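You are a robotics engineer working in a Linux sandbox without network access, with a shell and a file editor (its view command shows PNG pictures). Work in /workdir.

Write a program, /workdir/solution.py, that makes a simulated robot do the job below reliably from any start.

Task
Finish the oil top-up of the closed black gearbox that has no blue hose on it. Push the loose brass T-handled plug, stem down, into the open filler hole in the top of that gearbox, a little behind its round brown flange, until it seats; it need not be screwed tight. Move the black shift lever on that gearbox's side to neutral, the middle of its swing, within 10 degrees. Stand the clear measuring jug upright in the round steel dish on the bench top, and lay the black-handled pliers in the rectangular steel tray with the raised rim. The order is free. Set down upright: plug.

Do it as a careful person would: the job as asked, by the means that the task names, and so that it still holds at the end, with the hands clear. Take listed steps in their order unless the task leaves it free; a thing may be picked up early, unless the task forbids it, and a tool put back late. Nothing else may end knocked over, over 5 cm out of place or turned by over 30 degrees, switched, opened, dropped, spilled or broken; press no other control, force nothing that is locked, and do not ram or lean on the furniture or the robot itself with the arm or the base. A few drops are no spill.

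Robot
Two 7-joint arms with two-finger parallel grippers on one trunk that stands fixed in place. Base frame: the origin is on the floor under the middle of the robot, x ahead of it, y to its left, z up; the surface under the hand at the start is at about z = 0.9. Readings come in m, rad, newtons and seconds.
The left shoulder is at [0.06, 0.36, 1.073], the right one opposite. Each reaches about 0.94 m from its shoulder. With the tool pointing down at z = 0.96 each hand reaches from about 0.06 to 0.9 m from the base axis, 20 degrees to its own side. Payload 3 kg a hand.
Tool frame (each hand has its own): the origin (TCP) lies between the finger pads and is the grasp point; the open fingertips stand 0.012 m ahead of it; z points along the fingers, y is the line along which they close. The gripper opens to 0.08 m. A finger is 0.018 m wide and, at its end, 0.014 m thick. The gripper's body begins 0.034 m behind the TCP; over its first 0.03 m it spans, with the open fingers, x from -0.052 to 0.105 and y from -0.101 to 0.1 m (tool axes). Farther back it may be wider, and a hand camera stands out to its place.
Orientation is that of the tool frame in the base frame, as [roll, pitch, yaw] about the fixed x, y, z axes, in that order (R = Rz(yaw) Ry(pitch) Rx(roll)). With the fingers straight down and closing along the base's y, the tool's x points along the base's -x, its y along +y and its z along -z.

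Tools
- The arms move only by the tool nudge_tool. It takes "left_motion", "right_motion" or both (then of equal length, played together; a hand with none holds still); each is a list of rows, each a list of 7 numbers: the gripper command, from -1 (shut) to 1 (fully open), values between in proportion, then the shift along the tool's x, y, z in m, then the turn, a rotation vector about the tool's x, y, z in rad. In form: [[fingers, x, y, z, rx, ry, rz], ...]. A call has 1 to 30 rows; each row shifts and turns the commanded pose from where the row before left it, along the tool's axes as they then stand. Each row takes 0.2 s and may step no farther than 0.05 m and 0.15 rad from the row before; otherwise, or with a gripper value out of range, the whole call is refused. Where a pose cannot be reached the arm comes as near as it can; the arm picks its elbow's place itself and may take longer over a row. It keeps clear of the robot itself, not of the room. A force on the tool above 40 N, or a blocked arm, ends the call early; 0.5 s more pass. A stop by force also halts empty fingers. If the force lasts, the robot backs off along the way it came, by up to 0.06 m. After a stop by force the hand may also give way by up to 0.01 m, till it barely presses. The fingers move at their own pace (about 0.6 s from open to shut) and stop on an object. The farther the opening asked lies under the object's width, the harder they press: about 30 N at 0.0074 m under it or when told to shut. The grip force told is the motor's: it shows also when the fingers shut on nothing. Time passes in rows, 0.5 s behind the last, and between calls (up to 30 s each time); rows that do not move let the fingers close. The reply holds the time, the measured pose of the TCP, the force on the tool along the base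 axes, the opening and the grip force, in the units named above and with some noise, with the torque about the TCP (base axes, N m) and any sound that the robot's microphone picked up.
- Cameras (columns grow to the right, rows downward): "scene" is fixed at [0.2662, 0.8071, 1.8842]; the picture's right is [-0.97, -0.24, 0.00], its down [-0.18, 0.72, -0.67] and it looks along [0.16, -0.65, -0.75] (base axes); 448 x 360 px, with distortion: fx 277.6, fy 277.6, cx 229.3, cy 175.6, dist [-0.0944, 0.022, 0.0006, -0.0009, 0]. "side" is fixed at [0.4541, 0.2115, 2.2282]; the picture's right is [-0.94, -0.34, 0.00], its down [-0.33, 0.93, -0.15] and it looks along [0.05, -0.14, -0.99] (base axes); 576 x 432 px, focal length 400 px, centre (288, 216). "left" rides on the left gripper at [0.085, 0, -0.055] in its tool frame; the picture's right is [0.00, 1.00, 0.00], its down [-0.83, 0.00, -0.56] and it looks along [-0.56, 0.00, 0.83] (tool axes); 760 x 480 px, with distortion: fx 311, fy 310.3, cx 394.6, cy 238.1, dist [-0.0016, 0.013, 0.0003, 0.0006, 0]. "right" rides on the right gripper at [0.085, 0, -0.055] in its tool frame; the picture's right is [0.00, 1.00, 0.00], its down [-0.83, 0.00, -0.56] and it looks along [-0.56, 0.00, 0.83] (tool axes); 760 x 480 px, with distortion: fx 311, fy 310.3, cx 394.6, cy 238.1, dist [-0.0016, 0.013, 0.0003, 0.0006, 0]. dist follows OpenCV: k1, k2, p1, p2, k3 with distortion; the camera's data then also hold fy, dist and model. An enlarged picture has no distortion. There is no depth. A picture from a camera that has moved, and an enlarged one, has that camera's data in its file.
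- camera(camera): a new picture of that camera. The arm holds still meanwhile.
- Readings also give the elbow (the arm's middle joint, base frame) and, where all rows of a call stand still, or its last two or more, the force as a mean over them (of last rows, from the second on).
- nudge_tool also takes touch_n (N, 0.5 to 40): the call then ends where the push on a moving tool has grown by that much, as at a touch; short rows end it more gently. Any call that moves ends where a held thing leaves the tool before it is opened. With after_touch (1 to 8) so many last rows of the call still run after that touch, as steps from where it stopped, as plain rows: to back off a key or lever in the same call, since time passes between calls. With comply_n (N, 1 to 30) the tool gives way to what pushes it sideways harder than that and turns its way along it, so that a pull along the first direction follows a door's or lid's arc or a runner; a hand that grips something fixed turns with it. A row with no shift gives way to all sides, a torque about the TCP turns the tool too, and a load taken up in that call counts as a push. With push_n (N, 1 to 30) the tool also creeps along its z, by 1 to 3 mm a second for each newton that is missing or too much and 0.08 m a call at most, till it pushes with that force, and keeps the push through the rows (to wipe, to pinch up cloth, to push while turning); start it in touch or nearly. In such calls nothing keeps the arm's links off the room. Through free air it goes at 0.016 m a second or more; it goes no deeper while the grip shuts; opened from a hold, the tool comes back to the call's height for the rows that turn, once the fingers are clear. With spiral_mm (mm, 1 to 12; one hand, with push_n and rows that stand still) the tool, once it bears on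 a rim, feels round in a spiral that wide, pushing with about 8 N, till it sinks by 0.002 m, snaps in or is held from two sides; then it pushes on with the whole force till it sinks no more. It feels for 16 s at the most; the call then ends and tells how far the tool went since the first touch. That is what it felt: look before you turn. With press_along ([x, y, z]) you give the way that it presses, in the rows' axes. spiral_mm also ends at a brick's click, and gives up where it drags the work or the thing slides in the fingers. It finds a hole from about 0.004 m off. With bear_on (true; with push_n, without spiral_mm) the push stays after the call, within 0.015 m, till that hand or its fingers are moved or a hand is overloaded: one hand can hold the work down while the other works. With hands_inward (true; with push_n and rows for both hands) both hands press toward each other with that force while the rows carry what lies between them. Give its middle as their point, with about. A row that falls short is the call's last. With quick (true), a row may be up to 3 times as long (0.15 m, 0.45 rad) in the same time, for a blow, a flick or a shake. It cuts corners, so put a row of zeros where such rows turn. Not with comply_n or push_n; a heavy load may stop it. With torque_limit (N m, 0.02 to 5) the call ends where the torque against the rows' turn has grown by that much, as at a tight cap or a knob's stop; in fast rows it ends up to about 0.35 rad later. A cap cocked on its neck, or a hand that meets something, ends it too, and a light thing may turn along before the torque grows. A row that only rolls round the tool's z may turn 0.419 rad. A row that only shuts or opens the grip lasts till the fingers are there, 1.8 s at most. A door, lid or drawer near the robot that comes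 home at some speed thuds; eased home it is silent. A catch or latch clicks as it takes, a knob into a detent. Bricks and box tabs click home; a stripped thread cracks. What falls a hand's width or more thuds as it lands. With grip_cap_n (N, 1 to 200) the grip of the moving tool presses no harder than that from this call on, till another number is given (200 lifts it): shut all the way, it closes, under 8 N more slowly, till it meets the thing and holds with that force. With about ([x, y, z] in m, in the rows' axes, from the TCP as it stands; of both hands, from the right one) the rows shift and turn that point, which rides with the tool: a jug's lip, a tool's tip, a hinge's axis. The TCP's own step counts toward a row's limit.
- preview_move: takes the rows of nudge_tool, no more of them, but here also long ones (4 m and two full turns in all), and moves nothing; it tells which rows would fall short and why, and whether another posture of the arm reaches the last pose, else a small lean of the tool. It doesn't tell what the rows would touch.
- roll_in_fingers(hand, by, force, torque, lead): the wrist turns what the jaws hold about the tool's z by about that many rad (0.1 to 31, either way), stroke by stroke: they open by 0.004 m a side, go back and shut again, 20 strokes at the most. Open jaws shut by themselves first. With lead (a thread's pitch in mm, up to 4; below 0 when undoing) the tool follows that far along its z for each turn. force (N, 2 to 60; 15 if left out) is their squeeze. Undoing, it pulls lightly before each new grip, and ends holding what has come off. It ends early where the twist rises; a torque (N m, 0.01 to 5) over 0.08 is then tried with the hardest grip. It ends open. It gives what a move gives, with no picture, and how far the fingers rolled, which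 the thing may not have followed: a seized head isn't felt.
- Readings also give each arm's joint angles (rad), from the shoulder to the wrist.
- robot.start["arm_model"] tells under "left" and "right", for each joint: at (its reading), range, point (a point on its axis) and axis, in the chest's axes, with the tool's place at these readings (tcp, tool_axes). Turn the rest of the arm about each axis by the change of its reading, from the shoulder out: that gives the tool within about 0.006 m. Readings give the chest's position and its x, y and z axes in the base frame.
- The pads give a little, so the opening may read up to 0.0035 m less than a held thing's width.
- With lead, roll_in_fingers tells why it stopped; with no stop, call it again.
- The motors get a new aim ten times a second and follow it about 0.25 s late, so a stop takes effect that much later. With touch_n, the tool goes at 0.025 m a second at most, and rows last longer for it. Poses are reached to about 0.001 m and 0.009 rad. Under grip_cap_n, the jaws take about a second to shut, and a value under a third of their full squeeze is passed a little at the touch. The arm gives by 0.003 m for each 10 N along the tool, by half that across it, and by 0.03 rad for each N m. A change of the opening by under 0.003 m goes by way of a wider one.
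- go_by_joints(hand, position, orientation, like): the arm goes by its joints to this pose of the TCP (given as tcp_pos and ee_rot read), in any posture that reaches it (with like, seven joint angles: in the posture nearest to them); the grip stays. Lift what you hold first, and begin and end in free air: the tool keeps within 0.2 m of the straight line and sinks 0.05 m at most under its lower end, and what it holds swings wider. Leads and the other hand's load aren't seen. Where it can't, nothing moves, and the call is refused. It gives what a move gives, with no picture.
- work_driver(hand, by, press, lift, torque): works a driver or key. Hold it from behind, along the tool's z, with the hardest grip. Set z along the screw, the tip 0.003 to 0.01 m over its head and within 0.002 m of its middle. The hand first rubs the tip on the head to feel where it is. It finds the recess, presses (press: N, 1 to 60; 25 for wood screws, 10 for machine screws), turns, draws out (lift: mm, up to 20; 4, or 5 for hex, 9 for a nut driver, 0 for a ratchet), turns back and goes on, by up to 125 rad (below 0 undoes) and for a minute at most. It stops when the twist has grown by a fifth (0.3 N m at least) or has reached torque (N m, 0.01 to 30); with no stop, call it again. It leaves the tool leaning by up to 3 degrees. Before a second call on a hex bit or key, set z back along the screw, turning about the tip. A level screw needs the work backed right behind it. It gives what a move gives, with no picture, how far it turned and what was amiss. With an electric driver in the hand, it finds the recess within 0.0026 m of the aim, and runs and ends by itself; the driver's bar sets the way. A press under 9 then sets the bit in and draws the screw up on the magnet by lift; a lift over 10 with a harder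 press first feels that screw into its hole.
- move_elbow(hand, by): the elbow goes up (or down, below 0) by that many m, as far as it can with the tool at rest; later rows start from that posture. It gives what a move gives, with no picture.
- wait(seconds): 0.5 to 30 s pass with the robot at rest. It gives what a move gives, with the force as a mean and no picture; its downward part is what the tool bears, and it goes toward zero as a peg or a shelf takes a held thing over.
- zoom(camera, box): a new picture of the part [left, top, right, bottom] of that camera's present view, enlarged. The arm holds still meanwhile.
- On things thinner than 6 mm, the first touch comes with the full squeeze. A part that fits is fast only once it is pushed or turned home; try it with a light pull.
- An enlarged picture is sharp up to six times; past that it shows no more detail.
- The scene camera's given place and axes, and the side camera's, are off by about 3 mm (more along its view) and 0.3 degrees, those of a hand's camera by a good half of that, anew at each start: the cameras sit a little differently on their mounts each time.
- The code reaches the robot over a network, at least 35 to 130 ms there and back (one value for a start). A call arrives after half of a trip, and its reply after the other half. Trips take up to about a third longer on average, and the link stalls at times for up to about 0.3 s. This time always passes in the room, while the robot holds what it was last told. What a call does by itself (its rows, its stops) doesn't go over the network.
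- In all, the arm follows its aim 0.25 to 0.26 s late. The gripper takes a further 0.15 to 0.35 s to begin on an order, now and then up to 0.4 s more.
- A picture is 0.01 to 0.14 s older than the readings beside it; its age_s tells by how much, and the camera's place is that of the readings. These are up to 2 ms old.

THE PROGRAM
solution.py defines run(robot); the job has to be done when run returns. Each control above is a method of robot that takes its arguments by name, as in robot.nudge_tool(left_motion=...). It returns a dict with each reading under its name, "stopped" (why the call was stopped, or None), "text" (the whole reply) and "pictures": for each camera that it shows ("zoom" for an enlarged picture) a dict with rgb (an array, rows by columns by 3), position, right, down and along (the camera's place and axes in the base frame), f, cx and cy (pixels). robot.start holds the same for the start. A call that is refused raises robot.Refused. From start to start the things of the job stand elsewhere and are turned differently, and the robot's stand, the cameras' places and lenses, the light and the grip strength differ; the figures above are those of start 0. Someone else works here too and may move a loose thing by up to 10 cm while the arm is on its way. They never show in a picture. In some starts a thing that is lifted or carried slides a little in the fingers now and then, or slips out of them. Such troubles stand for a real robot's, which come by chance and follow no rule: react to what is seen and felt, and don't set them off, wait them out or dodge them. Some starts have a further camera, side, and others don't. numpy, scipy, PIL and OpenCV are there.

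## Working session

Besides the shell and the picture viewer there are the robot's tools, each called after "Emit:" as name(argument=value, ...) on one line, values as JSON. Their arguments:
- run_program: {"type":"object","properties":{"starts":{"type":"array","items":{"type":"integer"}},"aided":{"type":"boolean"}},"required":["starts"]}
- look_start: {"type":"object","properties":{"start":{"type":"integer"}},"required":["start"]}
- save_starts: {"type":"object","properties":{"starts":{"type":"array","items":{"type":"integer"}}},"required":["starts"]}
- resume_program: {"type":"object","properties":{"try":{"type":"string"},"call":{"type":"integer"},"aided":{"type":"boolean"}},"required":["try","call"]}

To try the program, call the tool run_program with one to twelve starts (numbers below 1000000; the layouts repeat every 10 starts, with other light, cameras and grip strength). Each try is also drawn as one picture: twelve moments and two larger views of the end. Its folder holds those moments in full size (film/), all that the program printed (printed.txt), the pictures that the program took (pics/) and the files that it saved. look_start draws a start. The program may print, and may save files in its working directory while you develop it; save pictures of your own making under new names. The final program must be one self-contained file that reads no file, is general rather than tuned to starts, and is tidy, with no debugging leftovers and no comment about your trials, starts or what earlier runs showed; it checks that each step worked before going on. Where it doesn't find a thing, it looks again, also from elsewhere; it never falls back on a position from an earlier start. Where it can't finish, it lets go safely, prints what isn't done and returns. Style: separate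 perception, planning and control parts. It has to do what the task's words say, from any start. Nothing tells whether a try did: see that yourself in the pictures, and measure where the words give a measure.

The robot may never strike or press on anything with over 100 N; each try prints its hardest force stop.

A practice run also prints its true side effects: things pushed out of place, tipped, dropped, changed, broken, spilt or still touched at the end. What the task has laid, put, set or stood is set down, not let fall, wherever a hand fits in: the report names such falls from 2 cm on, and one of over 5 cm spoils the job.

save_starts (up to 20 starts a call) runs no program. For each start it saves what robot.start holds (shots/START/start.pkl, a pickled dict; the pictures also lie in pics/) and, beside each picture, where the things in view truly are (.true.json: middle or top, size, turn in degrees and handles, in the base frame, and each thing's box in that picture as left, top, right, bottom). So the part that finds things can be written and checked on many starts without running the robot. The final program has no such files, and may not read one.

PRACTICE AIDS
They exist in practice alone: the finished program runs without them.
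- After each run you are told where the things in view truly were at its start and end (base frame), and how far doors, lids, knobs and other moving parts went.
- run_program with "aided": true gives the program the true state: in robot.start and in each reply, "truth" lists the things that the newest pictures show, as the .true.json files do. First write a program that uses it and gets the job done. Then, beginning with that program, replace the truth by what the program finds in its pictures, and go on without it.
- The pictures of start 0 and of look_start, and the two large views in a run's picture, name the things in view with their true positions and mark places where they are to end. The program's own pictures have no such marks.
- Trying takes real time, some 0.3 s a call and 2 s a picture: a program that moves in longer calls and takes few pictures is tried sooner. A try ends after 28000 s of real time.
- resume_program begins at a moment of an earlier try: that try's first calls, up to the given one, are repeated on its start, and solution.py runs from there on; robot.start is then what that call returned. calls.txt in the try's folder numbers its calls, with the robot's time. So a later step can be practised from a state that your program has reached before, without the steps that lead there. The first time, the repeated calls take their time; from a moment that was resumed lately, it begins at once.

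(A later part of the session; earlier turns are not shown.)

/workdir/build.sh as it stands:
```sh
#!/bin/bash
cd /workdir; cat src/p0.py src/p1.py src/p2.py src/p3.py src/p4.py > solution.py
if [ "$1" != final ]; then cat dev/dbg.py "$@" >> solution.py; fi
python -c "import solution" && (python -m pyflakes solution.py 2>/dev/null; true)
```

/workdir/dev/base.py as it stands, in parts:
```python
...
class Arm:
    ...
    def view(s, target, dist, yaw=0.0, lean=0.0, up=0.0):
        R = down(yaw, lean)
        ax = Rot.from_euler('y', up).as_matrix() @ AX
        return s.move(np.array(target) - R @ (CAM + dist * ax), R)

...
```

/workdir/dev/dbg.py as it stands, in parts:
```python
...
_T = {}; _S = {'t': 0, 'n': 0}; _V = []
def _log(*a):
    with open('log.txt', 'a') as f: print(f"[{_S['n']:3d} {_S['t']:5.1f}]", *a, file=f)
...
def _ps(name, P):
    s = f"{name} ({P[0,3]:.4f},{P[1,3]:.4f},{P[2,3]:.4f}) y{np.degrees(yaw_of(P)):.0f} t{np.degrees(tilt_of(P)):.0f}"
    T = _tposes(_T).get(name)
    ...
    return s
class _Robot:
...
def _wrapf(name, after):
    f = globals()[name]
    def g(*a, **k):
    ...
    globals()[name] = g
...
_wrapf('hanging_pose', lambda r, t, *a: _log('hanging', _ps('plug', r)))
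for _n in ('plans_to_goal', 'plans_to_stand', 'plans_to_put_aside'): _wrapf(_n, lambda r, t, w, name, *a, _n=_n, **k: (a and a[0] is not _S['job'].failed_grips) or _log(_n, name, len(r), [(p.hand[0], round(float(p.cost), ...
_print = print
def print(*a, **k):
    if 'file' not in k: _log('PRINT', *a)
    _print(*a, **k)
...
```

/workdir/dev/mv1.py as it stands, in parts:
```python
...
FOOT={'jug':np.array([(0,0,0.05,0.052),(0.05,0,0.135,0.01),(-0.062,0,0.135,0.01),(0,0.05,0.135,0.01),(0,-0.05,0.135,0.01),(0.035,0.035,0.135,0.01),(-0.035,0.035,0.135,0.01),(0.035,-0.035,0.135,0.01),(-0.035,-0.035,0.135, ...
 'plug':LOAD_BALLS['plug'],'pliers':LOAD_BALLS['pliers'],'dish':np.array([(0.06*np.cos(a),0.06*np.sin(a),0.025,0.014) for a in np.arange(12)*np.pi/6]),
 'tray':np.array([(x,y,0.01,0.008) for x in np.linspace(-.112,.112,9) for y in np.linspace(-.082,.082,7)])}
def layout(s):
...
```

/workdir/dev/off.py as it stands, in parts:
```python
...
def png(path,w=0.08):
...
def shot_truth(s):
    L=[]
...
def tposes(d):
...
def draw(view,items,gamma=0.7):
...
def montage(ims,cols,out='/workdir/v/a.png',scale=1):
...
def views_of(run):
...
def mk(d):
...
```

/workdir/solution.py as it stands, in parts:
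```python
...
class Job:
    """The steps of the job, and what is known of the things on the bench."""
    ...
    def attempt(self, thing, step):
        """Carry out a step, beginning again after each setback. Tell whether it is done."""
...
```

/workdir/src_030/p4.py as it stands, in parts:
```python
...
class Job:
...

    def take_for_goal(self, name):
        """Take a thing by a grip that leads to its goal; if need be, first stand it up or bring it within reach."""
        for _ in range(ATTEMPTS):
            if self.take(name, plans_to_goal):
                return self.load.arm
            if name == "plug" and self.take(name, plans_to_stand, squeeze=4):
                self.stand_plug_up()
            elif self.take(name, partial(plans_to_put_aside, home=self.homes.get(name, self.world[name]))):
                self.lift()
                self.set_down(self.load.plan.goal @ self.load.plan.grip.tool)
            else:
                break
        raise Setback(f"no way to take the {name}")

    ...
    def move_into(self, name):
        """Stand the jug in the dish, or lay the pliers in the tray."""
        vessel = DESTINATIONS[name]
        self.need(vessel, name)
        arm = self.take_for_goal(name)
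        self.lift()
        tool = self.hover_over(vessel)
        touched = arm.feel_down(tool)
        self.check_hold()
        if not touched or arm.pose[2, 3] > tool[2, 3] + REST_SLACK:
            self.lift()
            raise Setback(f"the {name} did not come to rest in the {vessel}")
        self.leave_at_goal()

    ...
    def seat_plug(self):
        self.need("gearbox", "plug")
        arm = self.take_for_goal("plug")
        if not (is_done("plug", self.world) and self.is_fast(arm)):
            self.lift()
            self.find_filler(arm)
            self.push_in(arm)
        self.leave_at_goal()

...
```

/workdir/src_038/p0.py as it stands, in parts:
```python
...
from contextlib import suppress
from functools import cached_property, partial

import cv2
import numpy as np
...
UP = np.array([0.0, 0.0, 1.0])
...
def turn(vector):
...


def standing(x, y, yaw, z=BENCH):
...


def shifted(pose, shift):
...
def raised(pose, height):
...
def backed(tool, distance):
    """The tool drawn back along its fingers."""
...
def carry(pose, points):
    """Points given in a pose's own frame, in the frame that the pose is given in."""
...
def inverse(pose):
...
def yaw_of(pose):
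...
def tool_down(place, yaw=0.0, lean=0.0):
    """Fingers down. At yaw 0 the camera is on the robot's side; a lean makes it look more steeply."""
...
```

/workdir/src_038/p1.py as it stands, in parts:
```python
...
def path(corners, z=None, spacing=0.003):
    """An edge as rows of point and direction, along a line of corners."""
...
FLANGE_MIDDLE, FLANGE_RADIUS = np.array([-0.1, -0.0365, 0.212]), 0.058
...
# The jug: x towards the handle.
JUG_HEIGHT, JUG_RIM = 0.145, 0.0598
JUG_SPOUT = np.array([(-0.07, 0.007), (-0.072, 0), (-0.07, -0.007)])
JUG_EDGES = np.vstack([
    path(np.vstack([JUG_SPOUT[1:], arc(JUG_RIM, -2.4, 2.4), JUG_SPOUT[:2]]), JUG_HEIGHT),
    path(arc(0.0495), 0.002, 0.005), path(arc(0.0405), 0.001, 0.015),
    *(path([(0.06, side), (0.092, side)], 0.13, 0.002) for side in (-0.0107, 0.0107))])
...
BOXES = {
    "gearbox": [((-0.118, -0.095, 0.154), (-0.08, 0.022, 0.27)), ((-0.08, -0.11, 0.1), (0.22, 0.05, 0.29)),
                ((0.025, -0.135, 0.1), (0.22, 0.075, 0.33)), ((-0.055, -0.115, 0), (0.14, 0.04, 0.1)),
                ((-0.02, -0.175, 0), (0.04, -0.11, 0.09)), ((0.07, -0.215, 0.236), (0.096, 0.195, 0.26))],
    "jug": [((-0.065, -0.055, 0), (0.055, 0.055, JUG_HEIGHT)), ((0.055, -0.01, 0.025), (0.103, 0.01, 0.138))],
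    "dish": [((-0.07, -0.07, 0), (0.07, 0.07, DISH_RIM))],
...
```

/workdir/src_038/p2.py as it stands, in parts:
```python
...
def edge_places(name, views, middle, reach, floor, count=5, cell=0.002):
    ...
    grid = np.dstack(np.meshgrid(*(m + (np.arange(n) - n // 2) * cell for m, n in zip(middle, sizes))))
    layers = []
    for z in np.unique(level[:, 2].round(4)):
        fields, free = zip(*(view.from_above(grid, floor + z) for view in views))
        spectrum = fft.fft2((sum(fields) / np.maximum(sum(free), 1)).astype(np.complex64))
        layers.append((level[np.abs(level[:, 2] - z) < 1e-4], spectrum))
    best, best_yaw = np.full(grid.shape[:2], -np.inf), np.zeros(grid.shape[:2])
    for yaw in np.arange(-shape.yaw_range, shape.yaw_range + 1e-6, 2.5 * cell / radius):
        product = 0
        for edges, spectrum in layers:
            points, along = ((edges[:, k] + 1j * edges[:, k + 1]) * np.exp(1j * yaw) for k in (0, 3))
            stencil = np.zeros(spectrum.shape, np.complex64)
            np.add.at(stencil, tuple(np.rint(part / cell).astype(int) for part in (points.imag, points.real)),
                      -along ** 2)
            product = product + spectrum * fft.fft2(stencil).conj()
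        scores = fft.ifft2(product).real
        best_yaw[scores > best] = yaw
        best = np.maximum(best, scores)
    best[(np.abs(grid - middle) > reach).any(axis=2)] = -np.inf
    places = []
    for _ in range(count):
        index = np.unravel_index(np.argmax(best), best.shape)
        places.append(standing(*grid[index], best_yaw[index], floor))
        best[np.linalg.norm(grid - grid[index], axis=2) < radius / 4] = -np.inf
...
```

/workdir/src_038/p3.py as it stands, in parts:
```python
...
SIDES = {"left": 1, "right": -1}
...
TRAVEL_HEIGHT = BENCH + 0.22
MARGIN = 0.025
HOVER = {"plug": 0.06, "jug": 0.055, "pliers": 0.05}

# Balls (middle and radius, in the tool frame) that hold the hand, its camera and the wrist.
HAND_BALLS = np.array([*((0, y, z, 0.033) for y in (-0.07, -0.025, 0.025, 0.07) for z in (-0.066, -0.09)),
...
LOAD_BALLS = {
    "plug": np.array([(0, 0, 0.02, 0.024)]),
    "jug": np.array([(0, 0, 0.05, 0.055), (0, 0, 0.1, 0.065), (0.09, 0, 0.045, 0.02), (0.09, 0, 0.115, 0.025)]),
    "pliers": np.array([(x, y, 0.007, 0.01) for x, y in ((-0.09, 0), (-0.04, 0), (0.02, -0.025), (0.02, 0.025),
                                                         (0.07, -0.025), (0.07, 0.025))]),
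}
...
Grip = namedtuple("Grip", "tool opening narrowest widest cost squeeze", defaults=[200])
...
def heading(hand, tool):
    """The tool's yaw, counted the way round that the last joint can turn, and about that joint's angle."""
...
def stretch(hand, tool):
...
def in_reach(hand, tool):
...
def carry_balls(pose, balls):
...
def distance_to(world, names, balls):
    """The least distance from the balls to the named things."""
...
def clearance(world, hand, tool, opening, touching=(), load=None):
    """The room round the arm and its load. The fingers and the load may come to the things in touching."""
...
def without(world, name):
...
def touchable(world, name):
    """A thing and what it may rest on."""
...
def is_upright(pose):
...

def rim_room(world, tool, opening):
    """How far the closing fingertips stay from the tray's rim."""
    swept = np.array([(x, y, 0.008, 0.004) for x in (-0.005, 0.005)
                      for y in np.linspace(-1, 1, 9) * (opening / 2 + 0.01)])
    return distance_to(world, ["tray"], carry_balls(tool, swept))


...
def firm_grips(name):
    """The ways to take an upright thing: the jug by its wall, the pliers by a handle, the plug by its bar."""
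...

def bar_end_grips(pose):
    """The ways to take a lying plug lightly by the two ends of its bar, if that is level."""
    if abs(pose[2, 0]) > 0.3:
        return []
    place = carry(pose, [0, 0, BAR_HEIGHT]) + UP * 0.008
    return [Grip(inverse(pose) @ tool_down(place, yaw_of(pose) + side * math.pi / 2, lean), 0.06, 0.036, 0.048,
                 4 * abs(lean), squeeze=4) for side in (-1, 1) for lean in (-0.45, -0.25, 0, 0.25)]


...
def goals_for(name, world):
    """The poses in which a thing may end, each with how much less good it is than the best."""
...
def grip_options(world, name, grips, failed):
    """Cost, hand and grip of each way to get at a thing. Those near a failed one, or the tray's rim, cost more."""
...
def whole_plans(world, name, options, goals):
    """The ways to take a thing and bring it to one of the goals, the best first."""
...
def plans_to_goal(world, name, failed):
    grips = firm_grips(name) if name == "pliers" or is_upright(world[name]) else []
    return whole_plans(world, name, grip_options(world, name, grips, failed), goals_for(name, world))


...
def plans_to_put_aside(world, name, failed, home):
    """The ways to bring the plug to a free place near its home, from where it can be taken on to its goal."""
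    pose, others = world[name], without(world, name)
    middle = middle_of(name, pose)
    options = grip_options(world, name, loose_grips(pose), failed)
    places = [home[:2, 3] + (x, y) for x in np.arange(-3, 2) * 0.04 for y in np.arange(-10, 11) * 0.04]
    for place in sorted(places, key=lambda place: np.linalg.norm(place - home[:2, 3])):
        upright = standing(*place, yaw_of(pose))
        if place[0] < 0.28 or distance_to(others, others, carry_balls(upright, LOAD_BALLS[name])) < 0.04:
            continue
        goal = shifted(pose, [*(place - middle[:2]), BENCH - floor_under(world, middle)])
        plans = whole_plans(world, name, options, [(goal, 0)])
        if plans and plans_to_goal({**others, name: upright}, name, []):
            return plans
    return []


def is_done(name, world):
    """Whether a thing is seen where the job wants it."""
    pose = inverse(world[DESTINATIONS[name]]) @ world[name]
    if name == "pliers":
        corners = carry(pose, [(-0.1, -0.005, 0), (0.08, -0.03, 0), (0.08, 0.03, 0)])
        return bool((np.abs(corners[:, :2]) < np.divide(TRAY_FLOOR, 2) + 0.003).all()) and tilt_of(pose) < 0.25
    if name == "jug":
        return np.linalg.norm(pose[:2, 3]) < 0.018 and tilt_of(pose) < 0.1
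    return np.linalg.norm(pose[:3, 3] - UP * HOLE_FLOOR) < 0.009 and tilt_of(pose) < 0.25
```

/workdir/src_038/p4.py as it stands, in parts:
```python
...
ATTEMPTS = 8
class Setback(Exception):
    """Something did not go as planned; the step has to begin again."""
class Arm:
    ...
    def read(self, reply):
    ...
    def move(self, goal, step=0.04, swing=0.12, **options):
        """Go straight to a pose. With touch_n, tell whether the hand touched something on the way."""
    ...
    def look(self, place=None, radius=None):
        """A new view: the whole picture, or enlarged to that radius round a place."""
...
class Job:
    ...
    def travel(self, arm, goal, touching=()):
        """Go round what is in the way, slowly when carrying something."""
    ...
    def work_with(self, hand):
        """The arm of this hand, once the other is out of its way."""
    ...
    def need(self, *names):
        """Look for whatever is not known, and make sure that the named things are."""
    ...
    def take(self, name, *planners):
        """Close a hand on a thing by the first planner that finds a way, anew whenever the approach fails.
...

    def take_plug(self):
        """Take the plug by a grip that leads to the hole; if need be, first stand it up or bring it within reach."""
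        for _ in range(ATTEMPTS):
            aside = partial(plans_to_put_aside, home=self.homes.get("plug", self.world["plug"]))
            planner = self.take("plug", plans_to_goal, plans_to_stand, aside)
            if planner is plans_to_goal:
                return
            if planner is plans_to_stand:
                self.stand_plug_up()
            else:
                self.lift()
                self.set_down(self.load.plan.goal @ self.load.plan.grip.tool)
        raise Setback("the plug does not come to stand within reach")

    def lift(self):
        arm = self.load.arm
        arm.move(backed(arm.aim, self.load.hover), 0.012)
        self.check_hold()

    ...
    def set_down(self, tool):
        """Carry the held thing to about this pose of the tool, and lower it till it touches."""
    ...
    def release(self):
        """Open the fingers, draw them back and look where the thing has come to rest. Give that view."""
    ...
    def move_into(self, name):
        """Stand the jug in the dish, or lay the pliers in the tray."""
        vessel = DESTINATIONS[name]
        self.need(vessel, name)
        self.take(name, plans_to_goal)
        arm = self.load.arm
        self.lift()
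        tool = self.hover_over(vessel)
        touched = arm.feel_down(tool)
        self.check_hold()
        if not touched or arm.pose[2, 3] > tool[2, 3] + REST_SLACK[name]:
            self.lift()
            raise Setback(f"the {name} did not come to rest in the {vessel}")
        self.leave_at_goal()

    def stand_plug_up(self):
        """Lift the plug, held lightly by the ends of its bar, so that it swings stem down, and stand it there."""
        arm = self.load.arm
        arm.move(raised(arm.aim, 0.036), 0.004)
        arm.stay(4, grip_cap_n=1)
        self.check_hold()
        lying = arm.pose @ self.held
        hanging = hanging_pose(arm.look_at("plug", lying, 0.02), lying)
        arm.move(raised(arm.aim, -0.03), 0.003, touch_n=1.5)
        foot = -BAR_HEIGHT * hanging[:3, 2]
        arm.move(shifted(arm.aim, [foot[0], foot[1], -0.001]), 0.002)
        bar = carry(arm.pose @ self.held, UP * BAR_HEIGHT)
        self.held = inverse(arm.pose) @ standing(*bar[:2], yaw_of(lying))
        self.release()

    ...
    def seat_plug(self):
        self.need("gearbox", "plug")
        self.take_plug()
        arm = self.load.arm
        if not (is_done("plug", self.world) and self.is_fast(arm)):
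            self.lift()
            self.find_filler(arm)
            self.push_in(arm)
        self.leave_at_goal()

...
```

View /workdir/v/a.png

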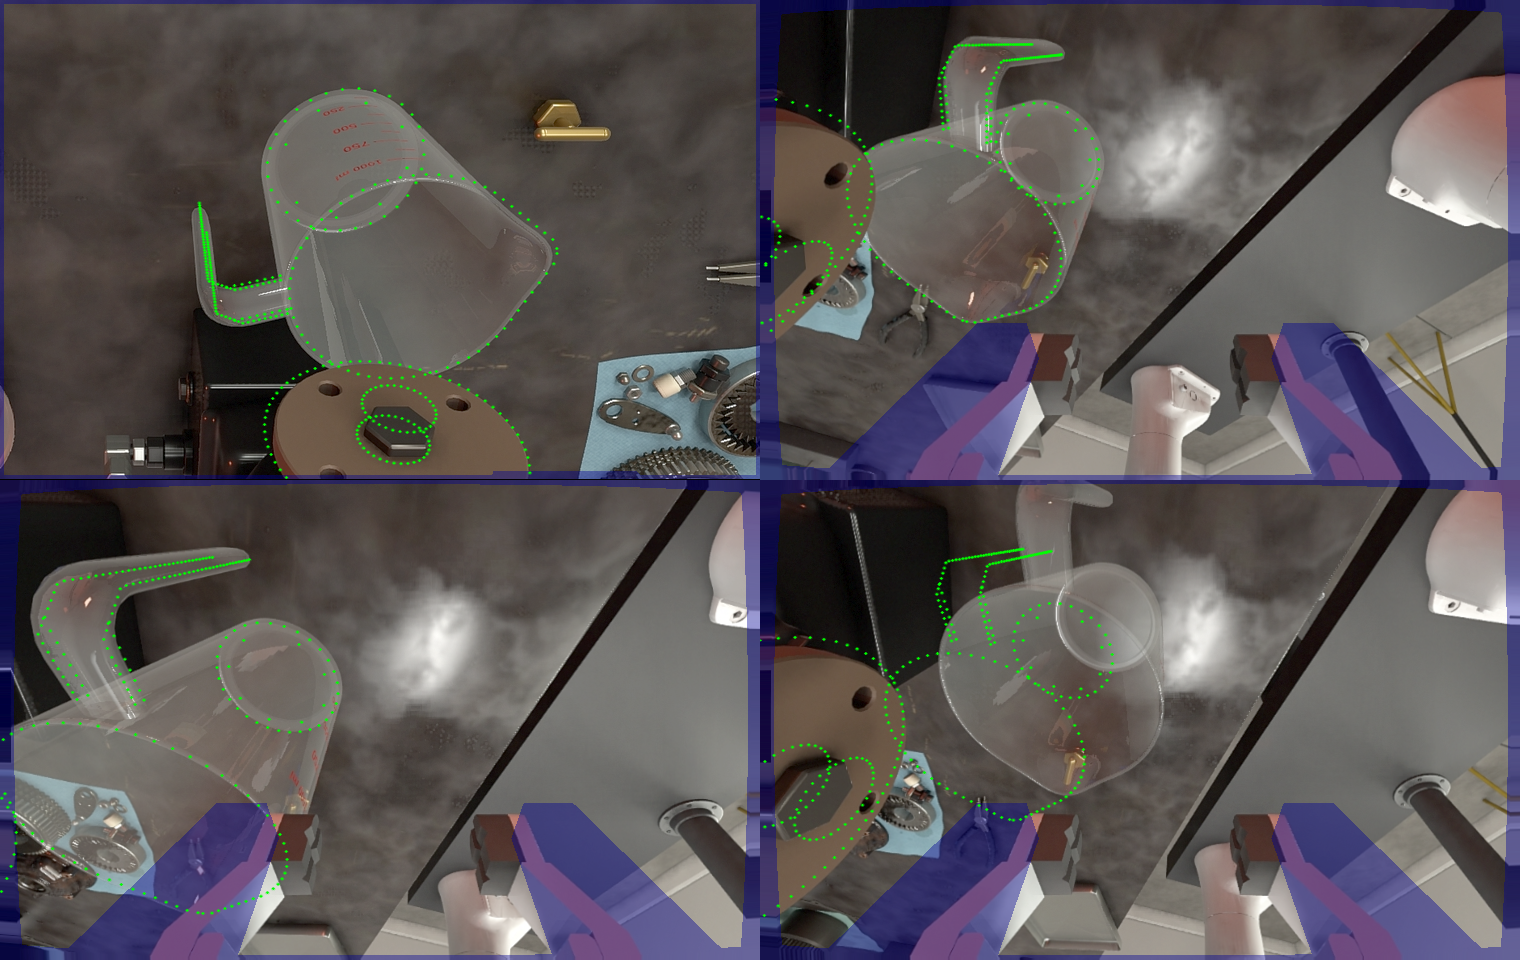

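```bash
cd /workdir; python - <<'EOF'
import re
p='src/p3.py'; s=open(p).read()
s=s.replace('''def rim_room(world, tool, opening):''','''def is_covered(world, name):
    """Whether this is the jug, with a part of it under the gearbox's flange or casing."""
    if name != "jug" or "gearbox" not in world:
        return False
    x, y, _ = (carry(inverse(world["gearbox"]) @ world[name], JUG_EDGES[:, :3]) - FLANGE_MIDDLE).T
    return bool(((x > -0.008) & (np.abs(y) < FLANGE_RADIUS + 0.03)).any())


def rim_room(world, tool, opening):''')
s=s.replace('''def bar_end_grips(pose):''','''def handle_grips():
    """The ways to take the jug by the bend of its handle, from above or more from outside."""
    return [Grip(tool_down(JUG_BEND, flip, lean * math.cos(flip)), 0.045, 0.012, 0.028, 1 + lean)
            for flip in (0, math.pi) for lean in (0, 0.3, 0.6, 0.9)]


def bar_end_grips(pose):''')
s=s.replace('''    grips = firm_grips(name) if name == "pliers" or is_upright(world[name]) else []
    return whole_plans(world, name, grip_options(world, name, grips, failed), goals_for(name, world))
''','''    if is_covered(world, name) or not (name == "pliers" or is_upright(world[name])):
        return []
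    return whole_plans(world, name, grip_options(world, name, firm_grips(name), failed), goals_for(name, world))
''')
s=s.replace('''def is_done(name, world):''','''def plans_to_draw_out(world, name, failed):
    """The ways to slide the jug straight to a near, free place, from where it can be taken on to its goal."""
    pose, others = world[name], without(world, name)
    if not is_upright(pose) or touchable(world, name) != [name]:
        return []
    options = grip_options(world, name, firm_grips(name) + handle_grips(), failed)
    for way, angle in product((0.04, 0.07, 0.1, 0.13), (0, -0.5, 0.5, -1.0, 1.0)):
        steps = [shifted(pose, turn(UP * angle) @ [-part, 0, 0]) for part in np.linspace(0, way, 8)]
        rooms = np.array([[distance_to(others, [other], carry_balls(step, LOAD_BALLS[name])) for other in others]
                          for step in steps])
        if steps[-1][0, 3] < NEAREST or rooms[-1].min() < MARGIN or (rooms < np.minimum(rooms[0], 0.01)).any():
            continue
        free = [(cost, hand, grip) for cost, hand, grip in options
                if all(clearance(others, hand, step @ grip.tool, grip.opening) >= 0 for step in steps)]
        if free and plans_to_goal({**others, name: steps[-1]}, name, []):
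            return whole_plans(world, name, free, [(steps[-1], 0)])
    return []


def is_done(name, world):''')
s=s.replace("if place[0] < 0.28 or","if place[0] < NEAREST or")
s=s.replace('''MARGIN = 0.025
''','''MARGIN = 0.025
# Nothing is put down nearer to the robot than this, to keep it off the bench's edge.
NEAREST = 0.28
''')
open(p,'w').write(s)

p='src/p1.py'; s=open(p).read()
s=s.replace('''JUG_HEIGHT, JUG_RIM = 0.145, 0.0598
''','''JUG_HEIGHT, JUG_RIM, JUG_BEND = 0.145, 0.0598, (0.092, 0, 0.124)
''')
open(p,'w').write(s)

p='src/p0.py'; s=open(p).read()
s=s.replace('''from functools import cached_property, partial
''','''from functools import cached_property, partial
from itertools import product
''')
open(p,'w').write(s)

p='src/p2.py'; s=open(p).read()
s=s.replace("        product = 0\n","        total = 0\n").replace("product = product + spectrum","total = total + spectrum").replace("fft.ifft2(product)","fft.ifft2(total)")
open(p,'w').write(s)

p='src/p4.py'; s=open(p).read()
a=s.index('    def take_plug(self):'); b=s.index('    def lift(self):')
s=s[:a]+'''    def take_for_goal(self, name):
        """Take a thing by a grip that leads to its goal; if need be, first stand it up or bring it within reach."""
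        for _ in range(ATTEMPTS):
            aside = partial(plans_to_put_aside, home=self.homes.get(name, self.world[name]))
            remedies = {"plug": {plans_to_stand: self.stand_plug_up, aside: self.put_aside},
                        "jug": {plans_to_draw_out: self.draw_out}}.get(name, {})
            planner = self.take(name, plans_to_goal, *remedies)
            if planner is plans_to_goal:
                return
            remedies[planner]()
        raise Setback(f"the {name} does not come to stand within reach")

'''+s[b:]
s=s.replace('''        self.take(name, plans_to_goal)
        arm = self.load.arm''','''        self.take_for_goal(name)
        arm = self.load.arm''')
s=s.replace("self.take_plug()",'self.take_for_goal("plug")')
s=s.replace('''    def stand_plug_up(self):''','''    def draw_out(self):
        """Slide the held jug, barely lifted, to the planned place or till it meets something, and leave it there."""
        arm, name, plan, origin = self.load[:4]
        goal = shifted(origin, (plan.goal - self.world[name])[:3, 3] * [1, 1, 0])
        if any(arm.move(pose, 0.005, touch_n=5) for pose in (raised(origin, 0.002), raised(goal, 0.002), goal)):
            self.failed_grips.append(origin)
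        self.release()

    def put_aside(self):
        self.lift()
        self.set_down(self.load.plan.goal @ self.load.plan.grip.tool)

    def stand_plug_up(self):''')
open(p,'w').write(s)
EOF
grep -n "product\|total" src/p2.py
cat > dev/mv4.py <<'EOF'
import sys; sys.path.insert(0,'/workdir/dev')
from mv1 import *
def case(seed):
    rng=np.random.default_rng(seed); s=int(rng.integers(10)); w=layout(s); o=without(w,'jug')
    true=dict(o)
    while True:
        P=w['gearbox']@standing(rng.uniform(-0.21,-0.11),rng.uniform(-0.2,0.06),rng.uniform(-np.pi,np.pi),0)
        B=carry_balls(P,FOOT['jug'])
        if distance_to(o,o,B)>0.0: break
    w['jug']=P; t=time.time()
    if plans_to_goal(w,'jug',[]): return s,P,'direct',None,0
    pl=plans_to_draw_out(w,'jug',[]); t=time.time()-t
    if not pl: return s,P,'none',None,t
    return s,P,'handle' if pl[0].grip.opening==0.045 else 'wall',pl[0],t
if __name__=='__main__':
    with Pool(2) as p: R=p.map(case,range(400))
    from collections import Counter
    print(Counter(r[2] for r in R),'max time',max(r[4] for r in R))
    print(Counter((r[3].hand,round(float(r[3].grip.cost-1),1),'in' if r[3].grip.tool[1,1]>0 else 'out') for r in R if r[2]=='handle'))
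    for s,P,k,pl,t in R:
        if k=='none': print(s,np.round(P[:2,3]-layout(s)['gearbox'][:2,3],3),int(np.degrees(yaw_of(P))),len(grip_options({**layout(s),'jug':P},'jug',firm_grips('jug')+handle_grips(),[])))
EOF
OMP_NUM_THREADS=1 timeout 560 python dev/mv4.py
```

```text
94:    total, seen = np.zeros(len(poses)), np.zeros(len(poses))
100:        total += (match / (dx * dx + dy * dy + 1e-12)).mean(axis=1)
102:    return total / np.maximum(seen, 0.35 + 0.25 * len(views))
240:        total = 0
246:            total = total + spectrum * fft.fft2(stencil).conj()
247:        scores = fft.ifft2(total).real
Counter({'direct': 224, 'wall': 95, 'handle': 62, 'none': 19}) max time 0.6396493911743164
Counter({('right', 0.0, 'out'): 24, ('left', 0.0, 'out'): 17, ('right', 0.6, 'out'): 4, ('right', 0.3, 'out'): 3, ('right', 0.9, 'in'): 2, ('right', 0.3, 'in'): 2, ('left', 0.0, 'in'): 2, ('right', 0.9, 'out'): 2, ('left', 0.6, 'out'): 2, ('left', 0.3, 'out'): 1, ('left', 0.6, 'in'): 1, ('left', 0.9, 'in'): 1, ('right', 0.0, 'in'): 1})
8 [-0.151 -0.107] 92 0
0 [-0.166  0.023] 71 24
1 [-0.15  -0.066] 70 0
9 [-0.161 -0.004] 73 18
0 [-0.157  0.025] 84 14
5 [-0.14  -0.021] 67 0
4 [-0.151  0.014] -72 0
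3 [-0.152  0.029] 78 8
0 [-0.147  0.027] 79 6
4 [-0.138 -0.087] 65 0
3 [-0.151  0.031] 41 0
1 [-0.166  0.012] 67 19
1 [-0.161  0.03 ] 27 20
1 [-0.139 -0.095] -37 0
5 [-0.15   0.008] 49 0
3 [-0.154 -0.033] 72 0
0 [-0.154  0.002] 60 2
7 [-0.153  0.008] -92 0
2 [-0.153  0.002] 56 2
```

```bash
cd /workdir; sed -i "s/for _n in ('plans_to_goal', 'plans_to_stand', 'plans_to_put_aside')/for _n in ('plans_to_goal', 'plans_to_stand', 'plans_to_put_aside', 'plans_to_draw_out')/" dev/dbg.py
cat > dev/only_jug.py <<'EOF'
_wrapf('is_at', lambda r, t, name, view, pose: _log('is_at', r, view.n, _ps(name, pose)))
_do = Job.draw_out
def _dro(s):
    L = s.load; _log('DRAW', L.arm.hand, 'handle' if L.plan.grip.opening == .045 else 'wall', 'cost', L.plan.grip.cost, 'w', L.arm.opening, 'to', L.plan.goal[:2, 3], 'from', s.world['jug'][:2, 3]); _do(s); _log('DRAWN', _T.get('measuring jug'))
Job.draw_out = _dro
def run(robot):
    try:
        job = Job(_Robot(robot))
        print(job.attempt("jug", partial(job.move_into, "jug")))
    except Exception: _log(_tb.format_exc()); _print(_tb.format_exc()[-600:])
EOF
./build.sh dev/only_jug.py; tail -3 solution.py
```

```text
        job = Job(_Robot(robot))
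        print(job.attempt("jug", partial(job.move_into, "jug")))
    except Exception: _log(_tb.format_exc()); _print(_tb.format_exc()[-600:])
```

Emit:
resume_program(try="039_start137", call=46, aided=true)

```text
start 137: the program ran to its end; ended at 306 s after 137 calls; force stops 0; side effects: none; picture: runs/040_start137/film.png
truly, at the start (base frame, m): oil filler plug middle [0.44, 0.0, 0.918], turned -90.0 degrees; bolted gearbox middle [0.686, -0.12, 1.065], turned 90.0 degrees; bolted shift lever middle [0.615, -0.217, 1.171], turned to 31.9 degrees (shut -32.0, open 32.0); measuring jug middle [0.444, -0.181, 0.972], turned -77.0 degrees; parts dish top [0.651, -0.411, 0.914], turned 127.0 degrees; circlip pliers middle [0.571, 0.219, 0.905], turned -90.0 degrees; drying tray top [0.383, 0.43, 0.901], turned 116.0 degrees; bolted output coupling middle [0.52, -0.14, 1.112], turned to 0.0 degrees (shut 0.0, open 360.0); bolt shank middle [0.7, -0.27, 1.148], slid to 0.0 (shut 0.0, open 0.063); inner mounting bolt middle [0.7, -0.307, 1.148], turned to 0.0 degrees (shut 0.0, open 14283.0)
truly, at the end (base frame, m): oil filler plug middle [0.44, 0.0, 0.918], turned -90.0 degrees; bolted gearbox middle [0.686, -0.12, 1.065], turned 90.0 degrees; bolted shift lever middle [0.611, -0.217, 1.172], turned to -0.0 degrees (shut -32.0, open 32.0); measuring jug middle [0.478, -0.139, 0.972], turned -76.0 degrees; parts dish top [0.651, -0.411, 0.914], turned 127.0 degrees; circlip pliers middle [0.571, 0.219, 0.905], turned -90.0 degrees; drying tray top [0.383, 0.43, 0.901], turned 116.0 degrees; inner mounting bolt middle [0.7, -0.307, 1.148], turned to 0.0 degrees (shut 0.0, open 14283.0); bolt shank middle [0.7, -0.27, 1.148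], slid to 0.0 (shut 0.0, open 0.063); bolted output coupling middle [0.52, -0.14, 1.112], turned to 0.0 degrees (shut 0.0, open 360.0); drying tray middle [0.383, 0.43, 0.909], turned 116.0 degrees
truly, parts that move: bolted shift lever turns from -32 (shut) to 32 (open) degrees: 31.9 at the start, -0 to 31.9 on the way, -0 at the end; bolted output coupling turns from 0 (shut) to 360 (open) degrees: 0 at the start, 0 to 0 on the way, 0 at the end; bolt shank slides from 0 (shut) to 63 (open) mm: 0 at the start, 0 to 0 on the way, 0 at the end; inner mounting bolt turns from 0 (shut) to 14283 (open) degrees: 0 at the start, 0 to 0 on the way, 0 at the end; bolted input shaft turns from 0 (shut) to 360 (open) degrees: 0 at the start, 0 to 0 on the way, 0 at the end; bolt shank slides from 0 (shut) to 42 (open) mm: 0 at the start, 0 to 0 on the way, 0 at the end; outer mounting bolt turns from 0 (shut) to 9474 (open) degrees: 0 at the start, 0 to 0 on the way, 0 at the end; spanners drawer slides from 0 (shut) to 400 (open) mm: 0 at the start, 0 to 0 on the way, 0 at the end
jug: no way to take the jug
jug: no way to take the jug
jug: no way to take the jug
jug: no way to take the jug
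jug: no way to take the jug
jug: no way to take the jug
jug: no way to take the jug
jug: no way to take the jug
False
```

```bash
cd /workdir; grep -n "plans_to\|preview\|fit.*\(jug\|gearbox\)" runs/040_start137/log.txt | cut -c1-200 | head -30
cat > dev/mv5.py <<'EOF'
import sys; sys.path.insert(0,'/workdir/dev')
from mv1 import *
w=layout(7); w['jug']=standing(0.4750,-0.122,np.radians(-75.5))
for hand in SIDES:
    for g in handle_grips():
        t=w['jug']@g.tool
        print(hand,g.cost-1,'in' if g.tool[1,1]>0 else 'out',in_reach(hand,t),in_reach(hand,backed(t,.055)),round(stretch(hand,t),3),round(heading(hand,t)[1],2),round(clearance(w,hand,t,g.opening,['jug']),4),round(clearance(w,hand,backed(t,.055),g.opening,['jug']),4))
print(len(plans_to_draw_out(w,'jug',[])))
EOF
python dev/mv5.py
```

```text
3:[  3  64.4]   fit [3] 0.81 gearbox (0.6219,-0.1020,0.9000) y-0 t0 err[ 4.9  1.5 -0. ] -0
4:[  3  64.4]   fit [3] 0.84 gearbox (0.6194,-0.1025,0.9012) y0 t0 err[2.4 1.  1.2] 0
5:[  3  64.4]   fit [3] 0.81 gearbox (0.6218,-0.1018,0.9000) y-0 t0 err[ 4.8  1.7 -0. ] -0
6:[  3  64.4]   fit [3] 0.81 gearbox (0.6212,-0.1021,0.9001) y0 t0 err[4.2 1.4 0.1] 0
21:[  6  64.4]   fit [6] 0.71 jug (0.4781,-0.1211,0.9000) y-74 t0 err[3.6 3.8 0. ] 2
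22:[  6  64.4]   fit [6] 0.74 jug (0.4759,-0.1230,0.9019) y-74 t0 err[1.4 1.9 1.9] 2
23:[  6  64.4]   fit [6] 0.71 jug (0.4782,-0.1211,0.9000) y-74 t0 err[3.7 3.8 0. ] 2
24:[  6  64.4]   fit [6] 0.83 jug (0.4748,-0.1236,0.9035) y-75 t0 err[0.4 1.3 3.5] 1
25:[  6  64.4]   fit [6] 0.85 jug (0.4755,-0.1237,0.9025) y-76 t1 err[1.  1.2 2.5] 0
26:[  6  64.4]   fit [6] 0.86 jug (0.4744,-0.1244,0.9053) y-75 t0 err[-0.1  0.6  5.3] 1
27:[  6  64.4]   fit [6] 0.80 jug (0.4722,-0.1256,0.9087) y-75 t0 err[-2.2 -0.6  8.7] 1
86:[ 13  64.4] plans_to_goal jug 0 [] 0.0s
87:[ 13  64.4] plans_to_draw_out jug 0 [] 0.1s
91:[ 16  64.4]   fit [16] 0.70 jug (0.4781,-0.1211,0.9000) y-74 t0 err[ 3.7  3.9 -0. ] 2
92:[ 16  64.4]   fit [16] 0.82 jug (0.4748,-0.1235,0.9035) y-75 t0 err[0.3 1.4 3.5] 1
93:[ 16  64.4]   fit [16] 0.70 jug (0.4782,-0.1211,0.9000) y-74 t0 err[ 3.7  3.9 -0. ] 2
94:[ 16  64.4]   fit [16] 0.86 jug (0.4738,-0.1242,0.9053) y-75 t0 err[-0.7  0.8  5.3] 1
95:[ 16  64.4]   fit [16] 0.83 jug (0.4754,-0.1239,0.9027) y-75 t1 err[0.9 1.  2.7] 1
96:[ 16  64.4]   fit [16] 0.86 jug (0.4734,-0.1246,0.9063) y-75 t0 err[-1.1  0.4  6.3] 1
97:[ 16  64.4]   fit [16] 0.78 jug (0.4718,-0.1257,0.9093) y-75 t0 err[-2.7 -0.8  9.3] 1
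98:[ 16  64.4] plans_to_goal jug 0 [] 0.0s
99:[ 16  64.4] plans_to_draw_out jug 0 [] 0.1s
103:[ 19  64.4]   fit [19] 0.70 jug (0.4781,-0.1211,0.9000) y-74 t0 err[3.6 3.9 0. ] 2
104:[ 19  64.4]   fit [19] 0.83 jug (0.4745,-0.1236,0.9039) y-75 t0 err[0.  1.3 3.9] 1
105:[ 19  64.4]   fit [19] 0.70 jug (0.4781,-0.1211,0.9000) y-74 t0 err[ 3.6  3.9 -0. ] 2
106:[ 19  64.4]   fit [19] 0.82 jug (0.4747,-0.1236,0.9036) y-75 t0 err[0.2 1.4 3.6] 1
107:[ 19  64.4]   fit [19] 0.84 jug (0.4752,-0.1239,0.9029) y-75 t1 err[0.7 1.  2.9] 1
108:[ 19  64.4]   fit [19] 0.81 jug (0.4724,-0.1252,0.9082) y-74 t0 err[-2.1 -0.3  8.2] 2
109:[ 19  64.4]   fit [19] 0.67 jug (0.4709,-0.1262,0.9117) y-74 t0 err[-3.6 -1.3 11.7] 2
114:[ 24  94.9]   fit [24] 0.79 jug (0.4753,-0.1222,0.9000) y-75 t0 err[ 0.8  2.7 -0. ] 1
left 0 in True True 0.651 -0.4 -0.053 -0.053
left 0.30000000000000004 in False False 0.713 -0.4 -0.0341 -0.0183
left 0.6000000000000001 in False False 0.772 -0.4 -0.0169 -0.0204
left 0.8999999999999999 in False False 0.825 -0.4 -0.0214 0.0168
left 0 out False False 0.651 -3.54 -0.053 -0.053
left 0.30000000000000004 out False False 0.713 -3.54 -0.0341 -0.0183
left 0.6000000000000001 out False False 0.772 -3.54 -0.0169 0.009
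left 0.8999999999999999 out False False 0.825 -3.54 -0.0089 0.0201
right 0 in True True 0.407 1.65 -0.053 -0.053
right 0.30000000000000004 in True True 0.403 1.65 -0.0341 -0.0183
right 0.6000000000000001 in True True 0.401 1.65 -0.0169 -0.0204
right 0.8999999999999999 in True True 0.402 1.65 -0.0214 0.0168
right 0 out True True 0.407 -1.5 -0.053 -0.053
right 0.30000000000000004 out True True 0.403 -1.5 -0.0341 -0.0183
right 0.6000000000000001 out True True 0.401 -1.5 -0.0169 0.009
right 0.8999999999999999 out True True 0.402 -1.5 -0.0089 0.0201
0
```

```bash
cd /workdir; sed -i 's/for lean in (0, 0.3, 0.6, 0.9)\]/for lean in (0, 0.3, 0.6, 0.9, 1.1, 1.3)]/' src/p3.py; python dev/mv5.py | grep right; python dev/mv5.py | tail -1; OMP_NUM_THREADS=1 timeout 560 python dev/mv4.py
```

```text
right 0 in True True 0.407 1.65 -0.053 -0.053
right 0.30000000000000004 in True True 0.403 1.65 -0.0341 -0.0183
right 0.6000000000000001 in True True 0.401 1.65 -0.0169 -0.0204
right 0.8999999999999999 in True True 0.402 1.65 -0.0214 0.0168
right 1.1 in True True 0.405 1.65 -0.0066 0.0257
right 1.2999999999999998 in True True 0.408 1.65 -0.005 0.0294
right 0 out True True 0.407 -1.5 -0.053 -0.053
right 0.30000000000000004 out True True 0.403 -1.5 -0.0341 -0.0183
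right 0.6000000000000001 out True True 0.401 -1.5 -0.0169 0.009
right 0.8999999999999999 out True True 0.402 -1.5 -0.0089 0.0201
right 1.1 out True True 0.405 -1.5 -0.0066 0.0257
right 1.2999999999999998 out True True 0.408 -1.5 -0.005 0.0294
0
Counter({'direct': 224, 'wall': 95, 'handle': 63, 'none': 18}) max time 0.6391735076904297
Counter({('right', 0.0, 'out'): 24, ('left', 0.0, 'out'): 17, ('right', 0.6, 'out'): 4, ('right', 0.3, 'out'): 3, ('right', 0.3, 'in'): 2, ('left', 0.0, 'in'): 2, ('right', 0.9, 'out'): 2, ('left', 0.6, 'out'): 2, ('right', 1.3, 'in'): 1, ('left', 0.3, 'out'): 1, ('right', 0.9, 'in'): 1, ('left', 0.6, 'in'): 1, ('left', 1.1, 'in'): 1, ('right', 0.0, 'in'): 1, ('right', 1.3, 'out'): 1})
8 [-0.151 -0.107] 92 0
0 [-0.166  0.023] 71 28
1 [-0.15  -0.066] 70 0
9 [-0.161 -0.004] 73 22
0 [-0.157  0.025] 84 16
5 [-0.14  -0.021] 67 0
4 [-0.151  0.014] -72 0
3 [-0.152  0.029] 78 10
0 [-0.147  0.027] 79 8
4 [-0.138 -0.087] 65 0
3 [-0.151  0.031] 41 0
1 [-0.166  0.012] 67 21
1 [-0.161  0.03 ] 27 20
1 [-0.139 -0.095] -37 0
5 [-0.15   0.008] 49 0
3 [-0.154 -0.033] 72 1
0 [-0.154  0.002] 60 6
2 [-0.153  0.002] 56 6
```

```bash
cd /workdir; cat > dev/mv6.py <<'EOF'
import sys; sys.path.insert(0,'/workdir/dev')
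from off import *
w=tposes(shot_truth(7)); gb=w['gearbox']
def box_edges(lo,hi):
    E=[]
    for k in range(3):
        a,b=[i for i in range(3) if i!=k]
        for u in (lo[a],hi[a]):
            for v in (lo[b],hi[b]):
                p=np.zeros((2,3)); p[:,a]=u; p[:,b]=v; p[:,k]=(lo[k],hi[k]); E.append(path(p,spacing=0.004))
    return np.vstack(E)
import os
fs=sorted(glob.glob('/workdir/runs/039_start137/pics/*_right.png'))
print([os.path.basename(f) for f in fs][:14])
ims=[]
for n in ('051_right.png','062_right.png','072_right.png','077_right.png'):
    f='/workdir/runs/039_start137/pics/'+n
    if not os.path.exists(f): continue
    v=png(f); print(n,v.eye)
    ims.append(draw(v,[(box_edges(*b),gb) for b in BOXES['gearbox'][:2]+BOXES['gearbox'][3:5]],0.45))
montage(ims,2)
for f in fs[:16]: print(os.path.basename(f),np.round(json.load(open(f[:-4]+'.json'))['position'],2))
EOF
python dev/mv6.py
```

```text
['000_right.png', '004_right.png', '043_right.png', '045_right.png', '051_right.png', '058_right.png', '062_right.png', '068_right.png', '074_right.png', '081_right.png', '087_right.png', '093_right.png', '099_right.png', '105_right.png']
051_right.png [ 0.4235 -0.2732  1.1838]
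062_right.png [ 0.2301 -0.268   1.4322]
000_right.png [ 0.32 -0.26  1.45]
004_right.png [ 0.23 -0.27  1.43]
043_right.png [ 0.4  -0.27  1.19]
045_right.png [ 0.4  -0.27  1.12]
051_right.png [ 0.42 -0.27  1.18]
058_right.png [ 0.23 -0.27  1.43]
062_right.png [ 0.23 -0.27  1.43]
068_right.png [ 0.38 -0.2   1.43]
074_right.png [ 0.17 -0.14  1.37]
081_right.png [ 0.34 -0.46  1.39]
087_right.png [ 0.23 -0.27  1.43]
093_right.png [ 0.39 -0.2   1.42]
099_right.png [ 0.17 -0.14  1.36]
105_right.png [ 0.34 -0.46  1.39]
111_right.png [ 0.23 -0.27  1.43]
117_right.png [ 0.39 -0.2   1.42]
```

View /workdir/v/a.png

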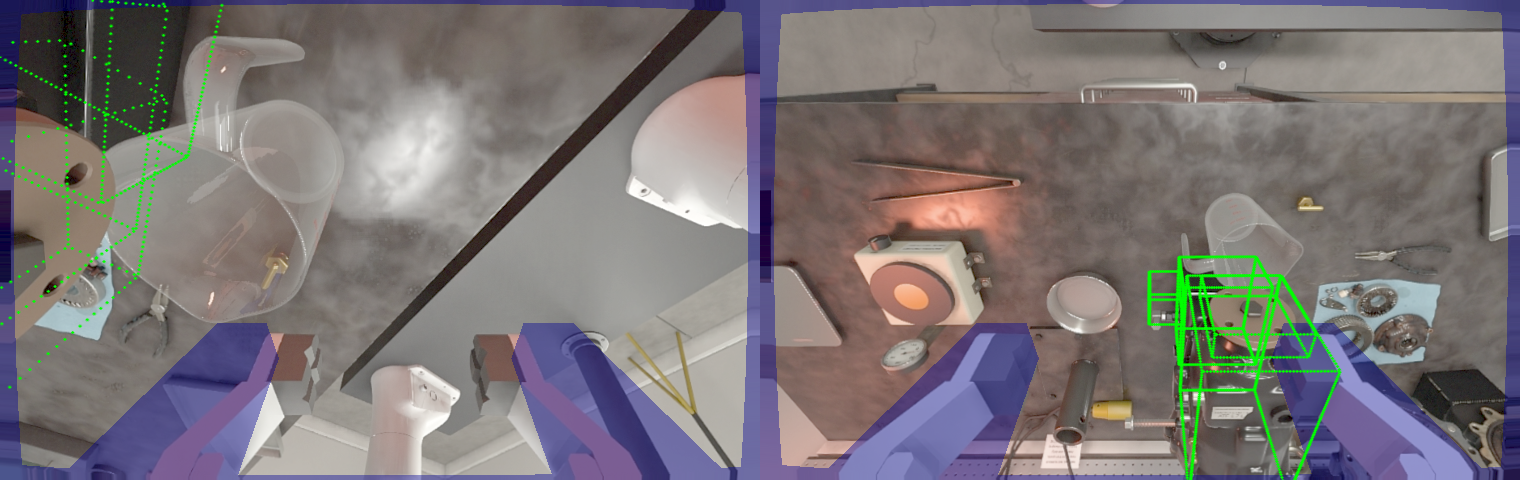

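```bash
cd /workdir; cat > dev/side_look.py <<'EOF'
def run(robot):
    try:
        job = Job(_Robot(robot)); job.need('gearbox'); G = job.world['gearbox']; _log(G)
        for hand, yaw, place in (('right', np.pi / 2, (-0.09, -0.25, 0.25)), ('left', -np.pi / 2, (-0.09, 0.2, 0.25)), ('right', 0, (-0.25, -0.04, 0.27))):
            arm = job.work_with(hand)
            try:
                job.travel(arm, G @ tool_down(np.add(place, UP * 0.1), yaw)); job.travel(arm, G @ tool_down(place, yaw, -0.7))
                arm.look(); arm.look(carry(G, (-0.07, -0.04, 0.16)), 0.16)
                job.travel(arm, G @ tool_down(np.add(place, UP * 0.1), yaw))
            except Setback as e: print(hand, e)
    except Exception: _log(_tb.format_exc()); _print(_tb.format_exc()[-600:])
EOF
./build.sh dev/side_look.py
```

```text
(no output)
```

Emit:
run_program(starts=[3], aided=true)

```text
start 3: the program ran to its end; ended at 49 s after 32 calls; force stops 0; side effects: none; picture: runs/041_start3/film.png
truly, at the start (base frame, m): oil filler plug middle [0.44, 0.0, 0.918], turned -90.0 degrees; bolted gearbox middle [0.686, -0.12, 1.065], turned 90.0 degrees; bolted shift lever middle [0.615, -0.217, 1.171], turned to 31.9 degrees (shut -32.0, open 32.0); measuring jug middle [0.372, -0.318, 0.972], turned 71.0 degrees; parts dish top [0.623, -0.459, 0.914], turned -153.0 degrees; circlip pliers middle [0.571, 0.219, 0.905], turned -90.0 degrees; drying tray top [0.42, 0.194, 0.901], turned -83.0 degrees; bolted output coupling middle [0.52, -0.14, 1.112], turned to 0.0 degrees (shut 0.0, open 360.0); bolt shank middle [0.7, -0.27, 1.148], slid to 0.0 (shut 0.0, open 0.063); inner mounting bolt middle [0.7, -0.307, 1.148], turned to 0.0 degrees (shut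 0.0, open 14283.0)
truly, at the end (base frame, m): oil filler plug middle [0.44, 0.0, 0.918], turned -90.0 degrees; bolted gearbox middle [0.686, -0.12, 1.065], turned 90.0 degrees; bolted shift lever middle [0.615, -0.217, 1.171], turned to 31.9 degrees (shut -32.0, open 32.0); measuring jug middle [0.372, -0.318, 0.972], turned 71.0 degrees; parts dish top [0.623, -0.459, 0.914], turned -153.0 degrees; circlip pliers middle [0.571, 0.219, 0.905], turned -90.0 degrees; drying tray top [0.42, 0.194, 0.901], turned -83.0 degrees; bolted output coupling middle [0.52, -0.14, 1.112], turned to 0.0 degrees (shut 0.0, open 360.0); bolt shank middle [0.7, -0.27, 1.148], slid to 0.0 (shut 0.0, open 0.063); inner mounting bolt middle [0.7, -0.307, 1.148], turned to 0.0 degrees (shut 0.0, open 14283.0); bolt shank middle [0.7, 0.057, 1.149], slid to 0.0 (shut 0.0, open 0.042); outer mounting bolt middle [0.7, 0.083, 1.149], turned to 0.0 degrees (shut 0.0, open 9474.0)
truly, parts that move: bolted shift lever turns from -32 (shut) to 32 (open) degrees: 31.9 at the start, 31.9 to 31.9 on the way, 31.9 at the end; bolted output coupling turns from 0 (shut) to 360 (open) degrees: 0 at the start, 0 to 0 on the way, 0 at the end; bolt shank slides from 0 (shut) to 63 (open) mm: 0 at the start, 0 to 0 on the way, 0 at the end; inner mounting bolt turns from 0 (shut) to 14283 (open) degrees: 0 at the start, 0 to 0 on the way, 0 at the end; bolted input shaft turns from 0 (shut) to 360 (open) degrees: 0 at the start, 0 to 0 on the way, 0 at the end; gauge needle turns from 0 (shut) to 270 (open) degrees: 26.9 at the start, 26.9 to 26.9 on the way, 26.9 at the end; spanners drawer slides from 0 (shut) to 400 (open) mm: 0 at the start, 0 to 0 on the way, 0 at the end; bolt shank slides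 from 0 (shut) to 42 (open) mm: 0 at the start, 0 to 0 on the way, 0 at the end
```

```bash
cd /workdir; cat > dev/mv7.py <<'EOF'
import sys; sys.path.insert(0,'/workdir/dev')
from off import *
gb=tposes(shot_truth(3))['gearbox']
def box_edges(lo,hi):
    E=[]
    for k in range(3):
        a,b=[i for i in range(3) if i!=k]
        for u in (lo[a],hi[a]):
            for v in (lo[b],hi[b]):
                p=np.zeros((2,3)); p[:,a]=u; p[:,b]=v; p[:,k]=(lo[k],hi[k]); E.append(path(p,spacing=0.005))
    return np.vstack(E)
D=views_of('041_start3'); ns=sorted(D)[-6:]
B=eval(sys.argv[1]) if len(sys.argv)>1 else []
ims=[]
for n in ns[1::2]+ns[0:1]:
    v=mk(D[n]); print(n,v.eye-gb[:3,3]); ims.append(draw(v,[(box_edges(*b),gb) for b in B],0.45))
montage(ims,2)
EOF
python dev/mv7.py "BOXES['gearbox'][:2]"
```

```text
19 [-0.0898 -0.3536  0.2369]
25 [-0.1015  0.2975  0.2363]
31 [-0.356  -0.0465  0.2573]
18 [-0.0897 -0.3536  0.2367]
```

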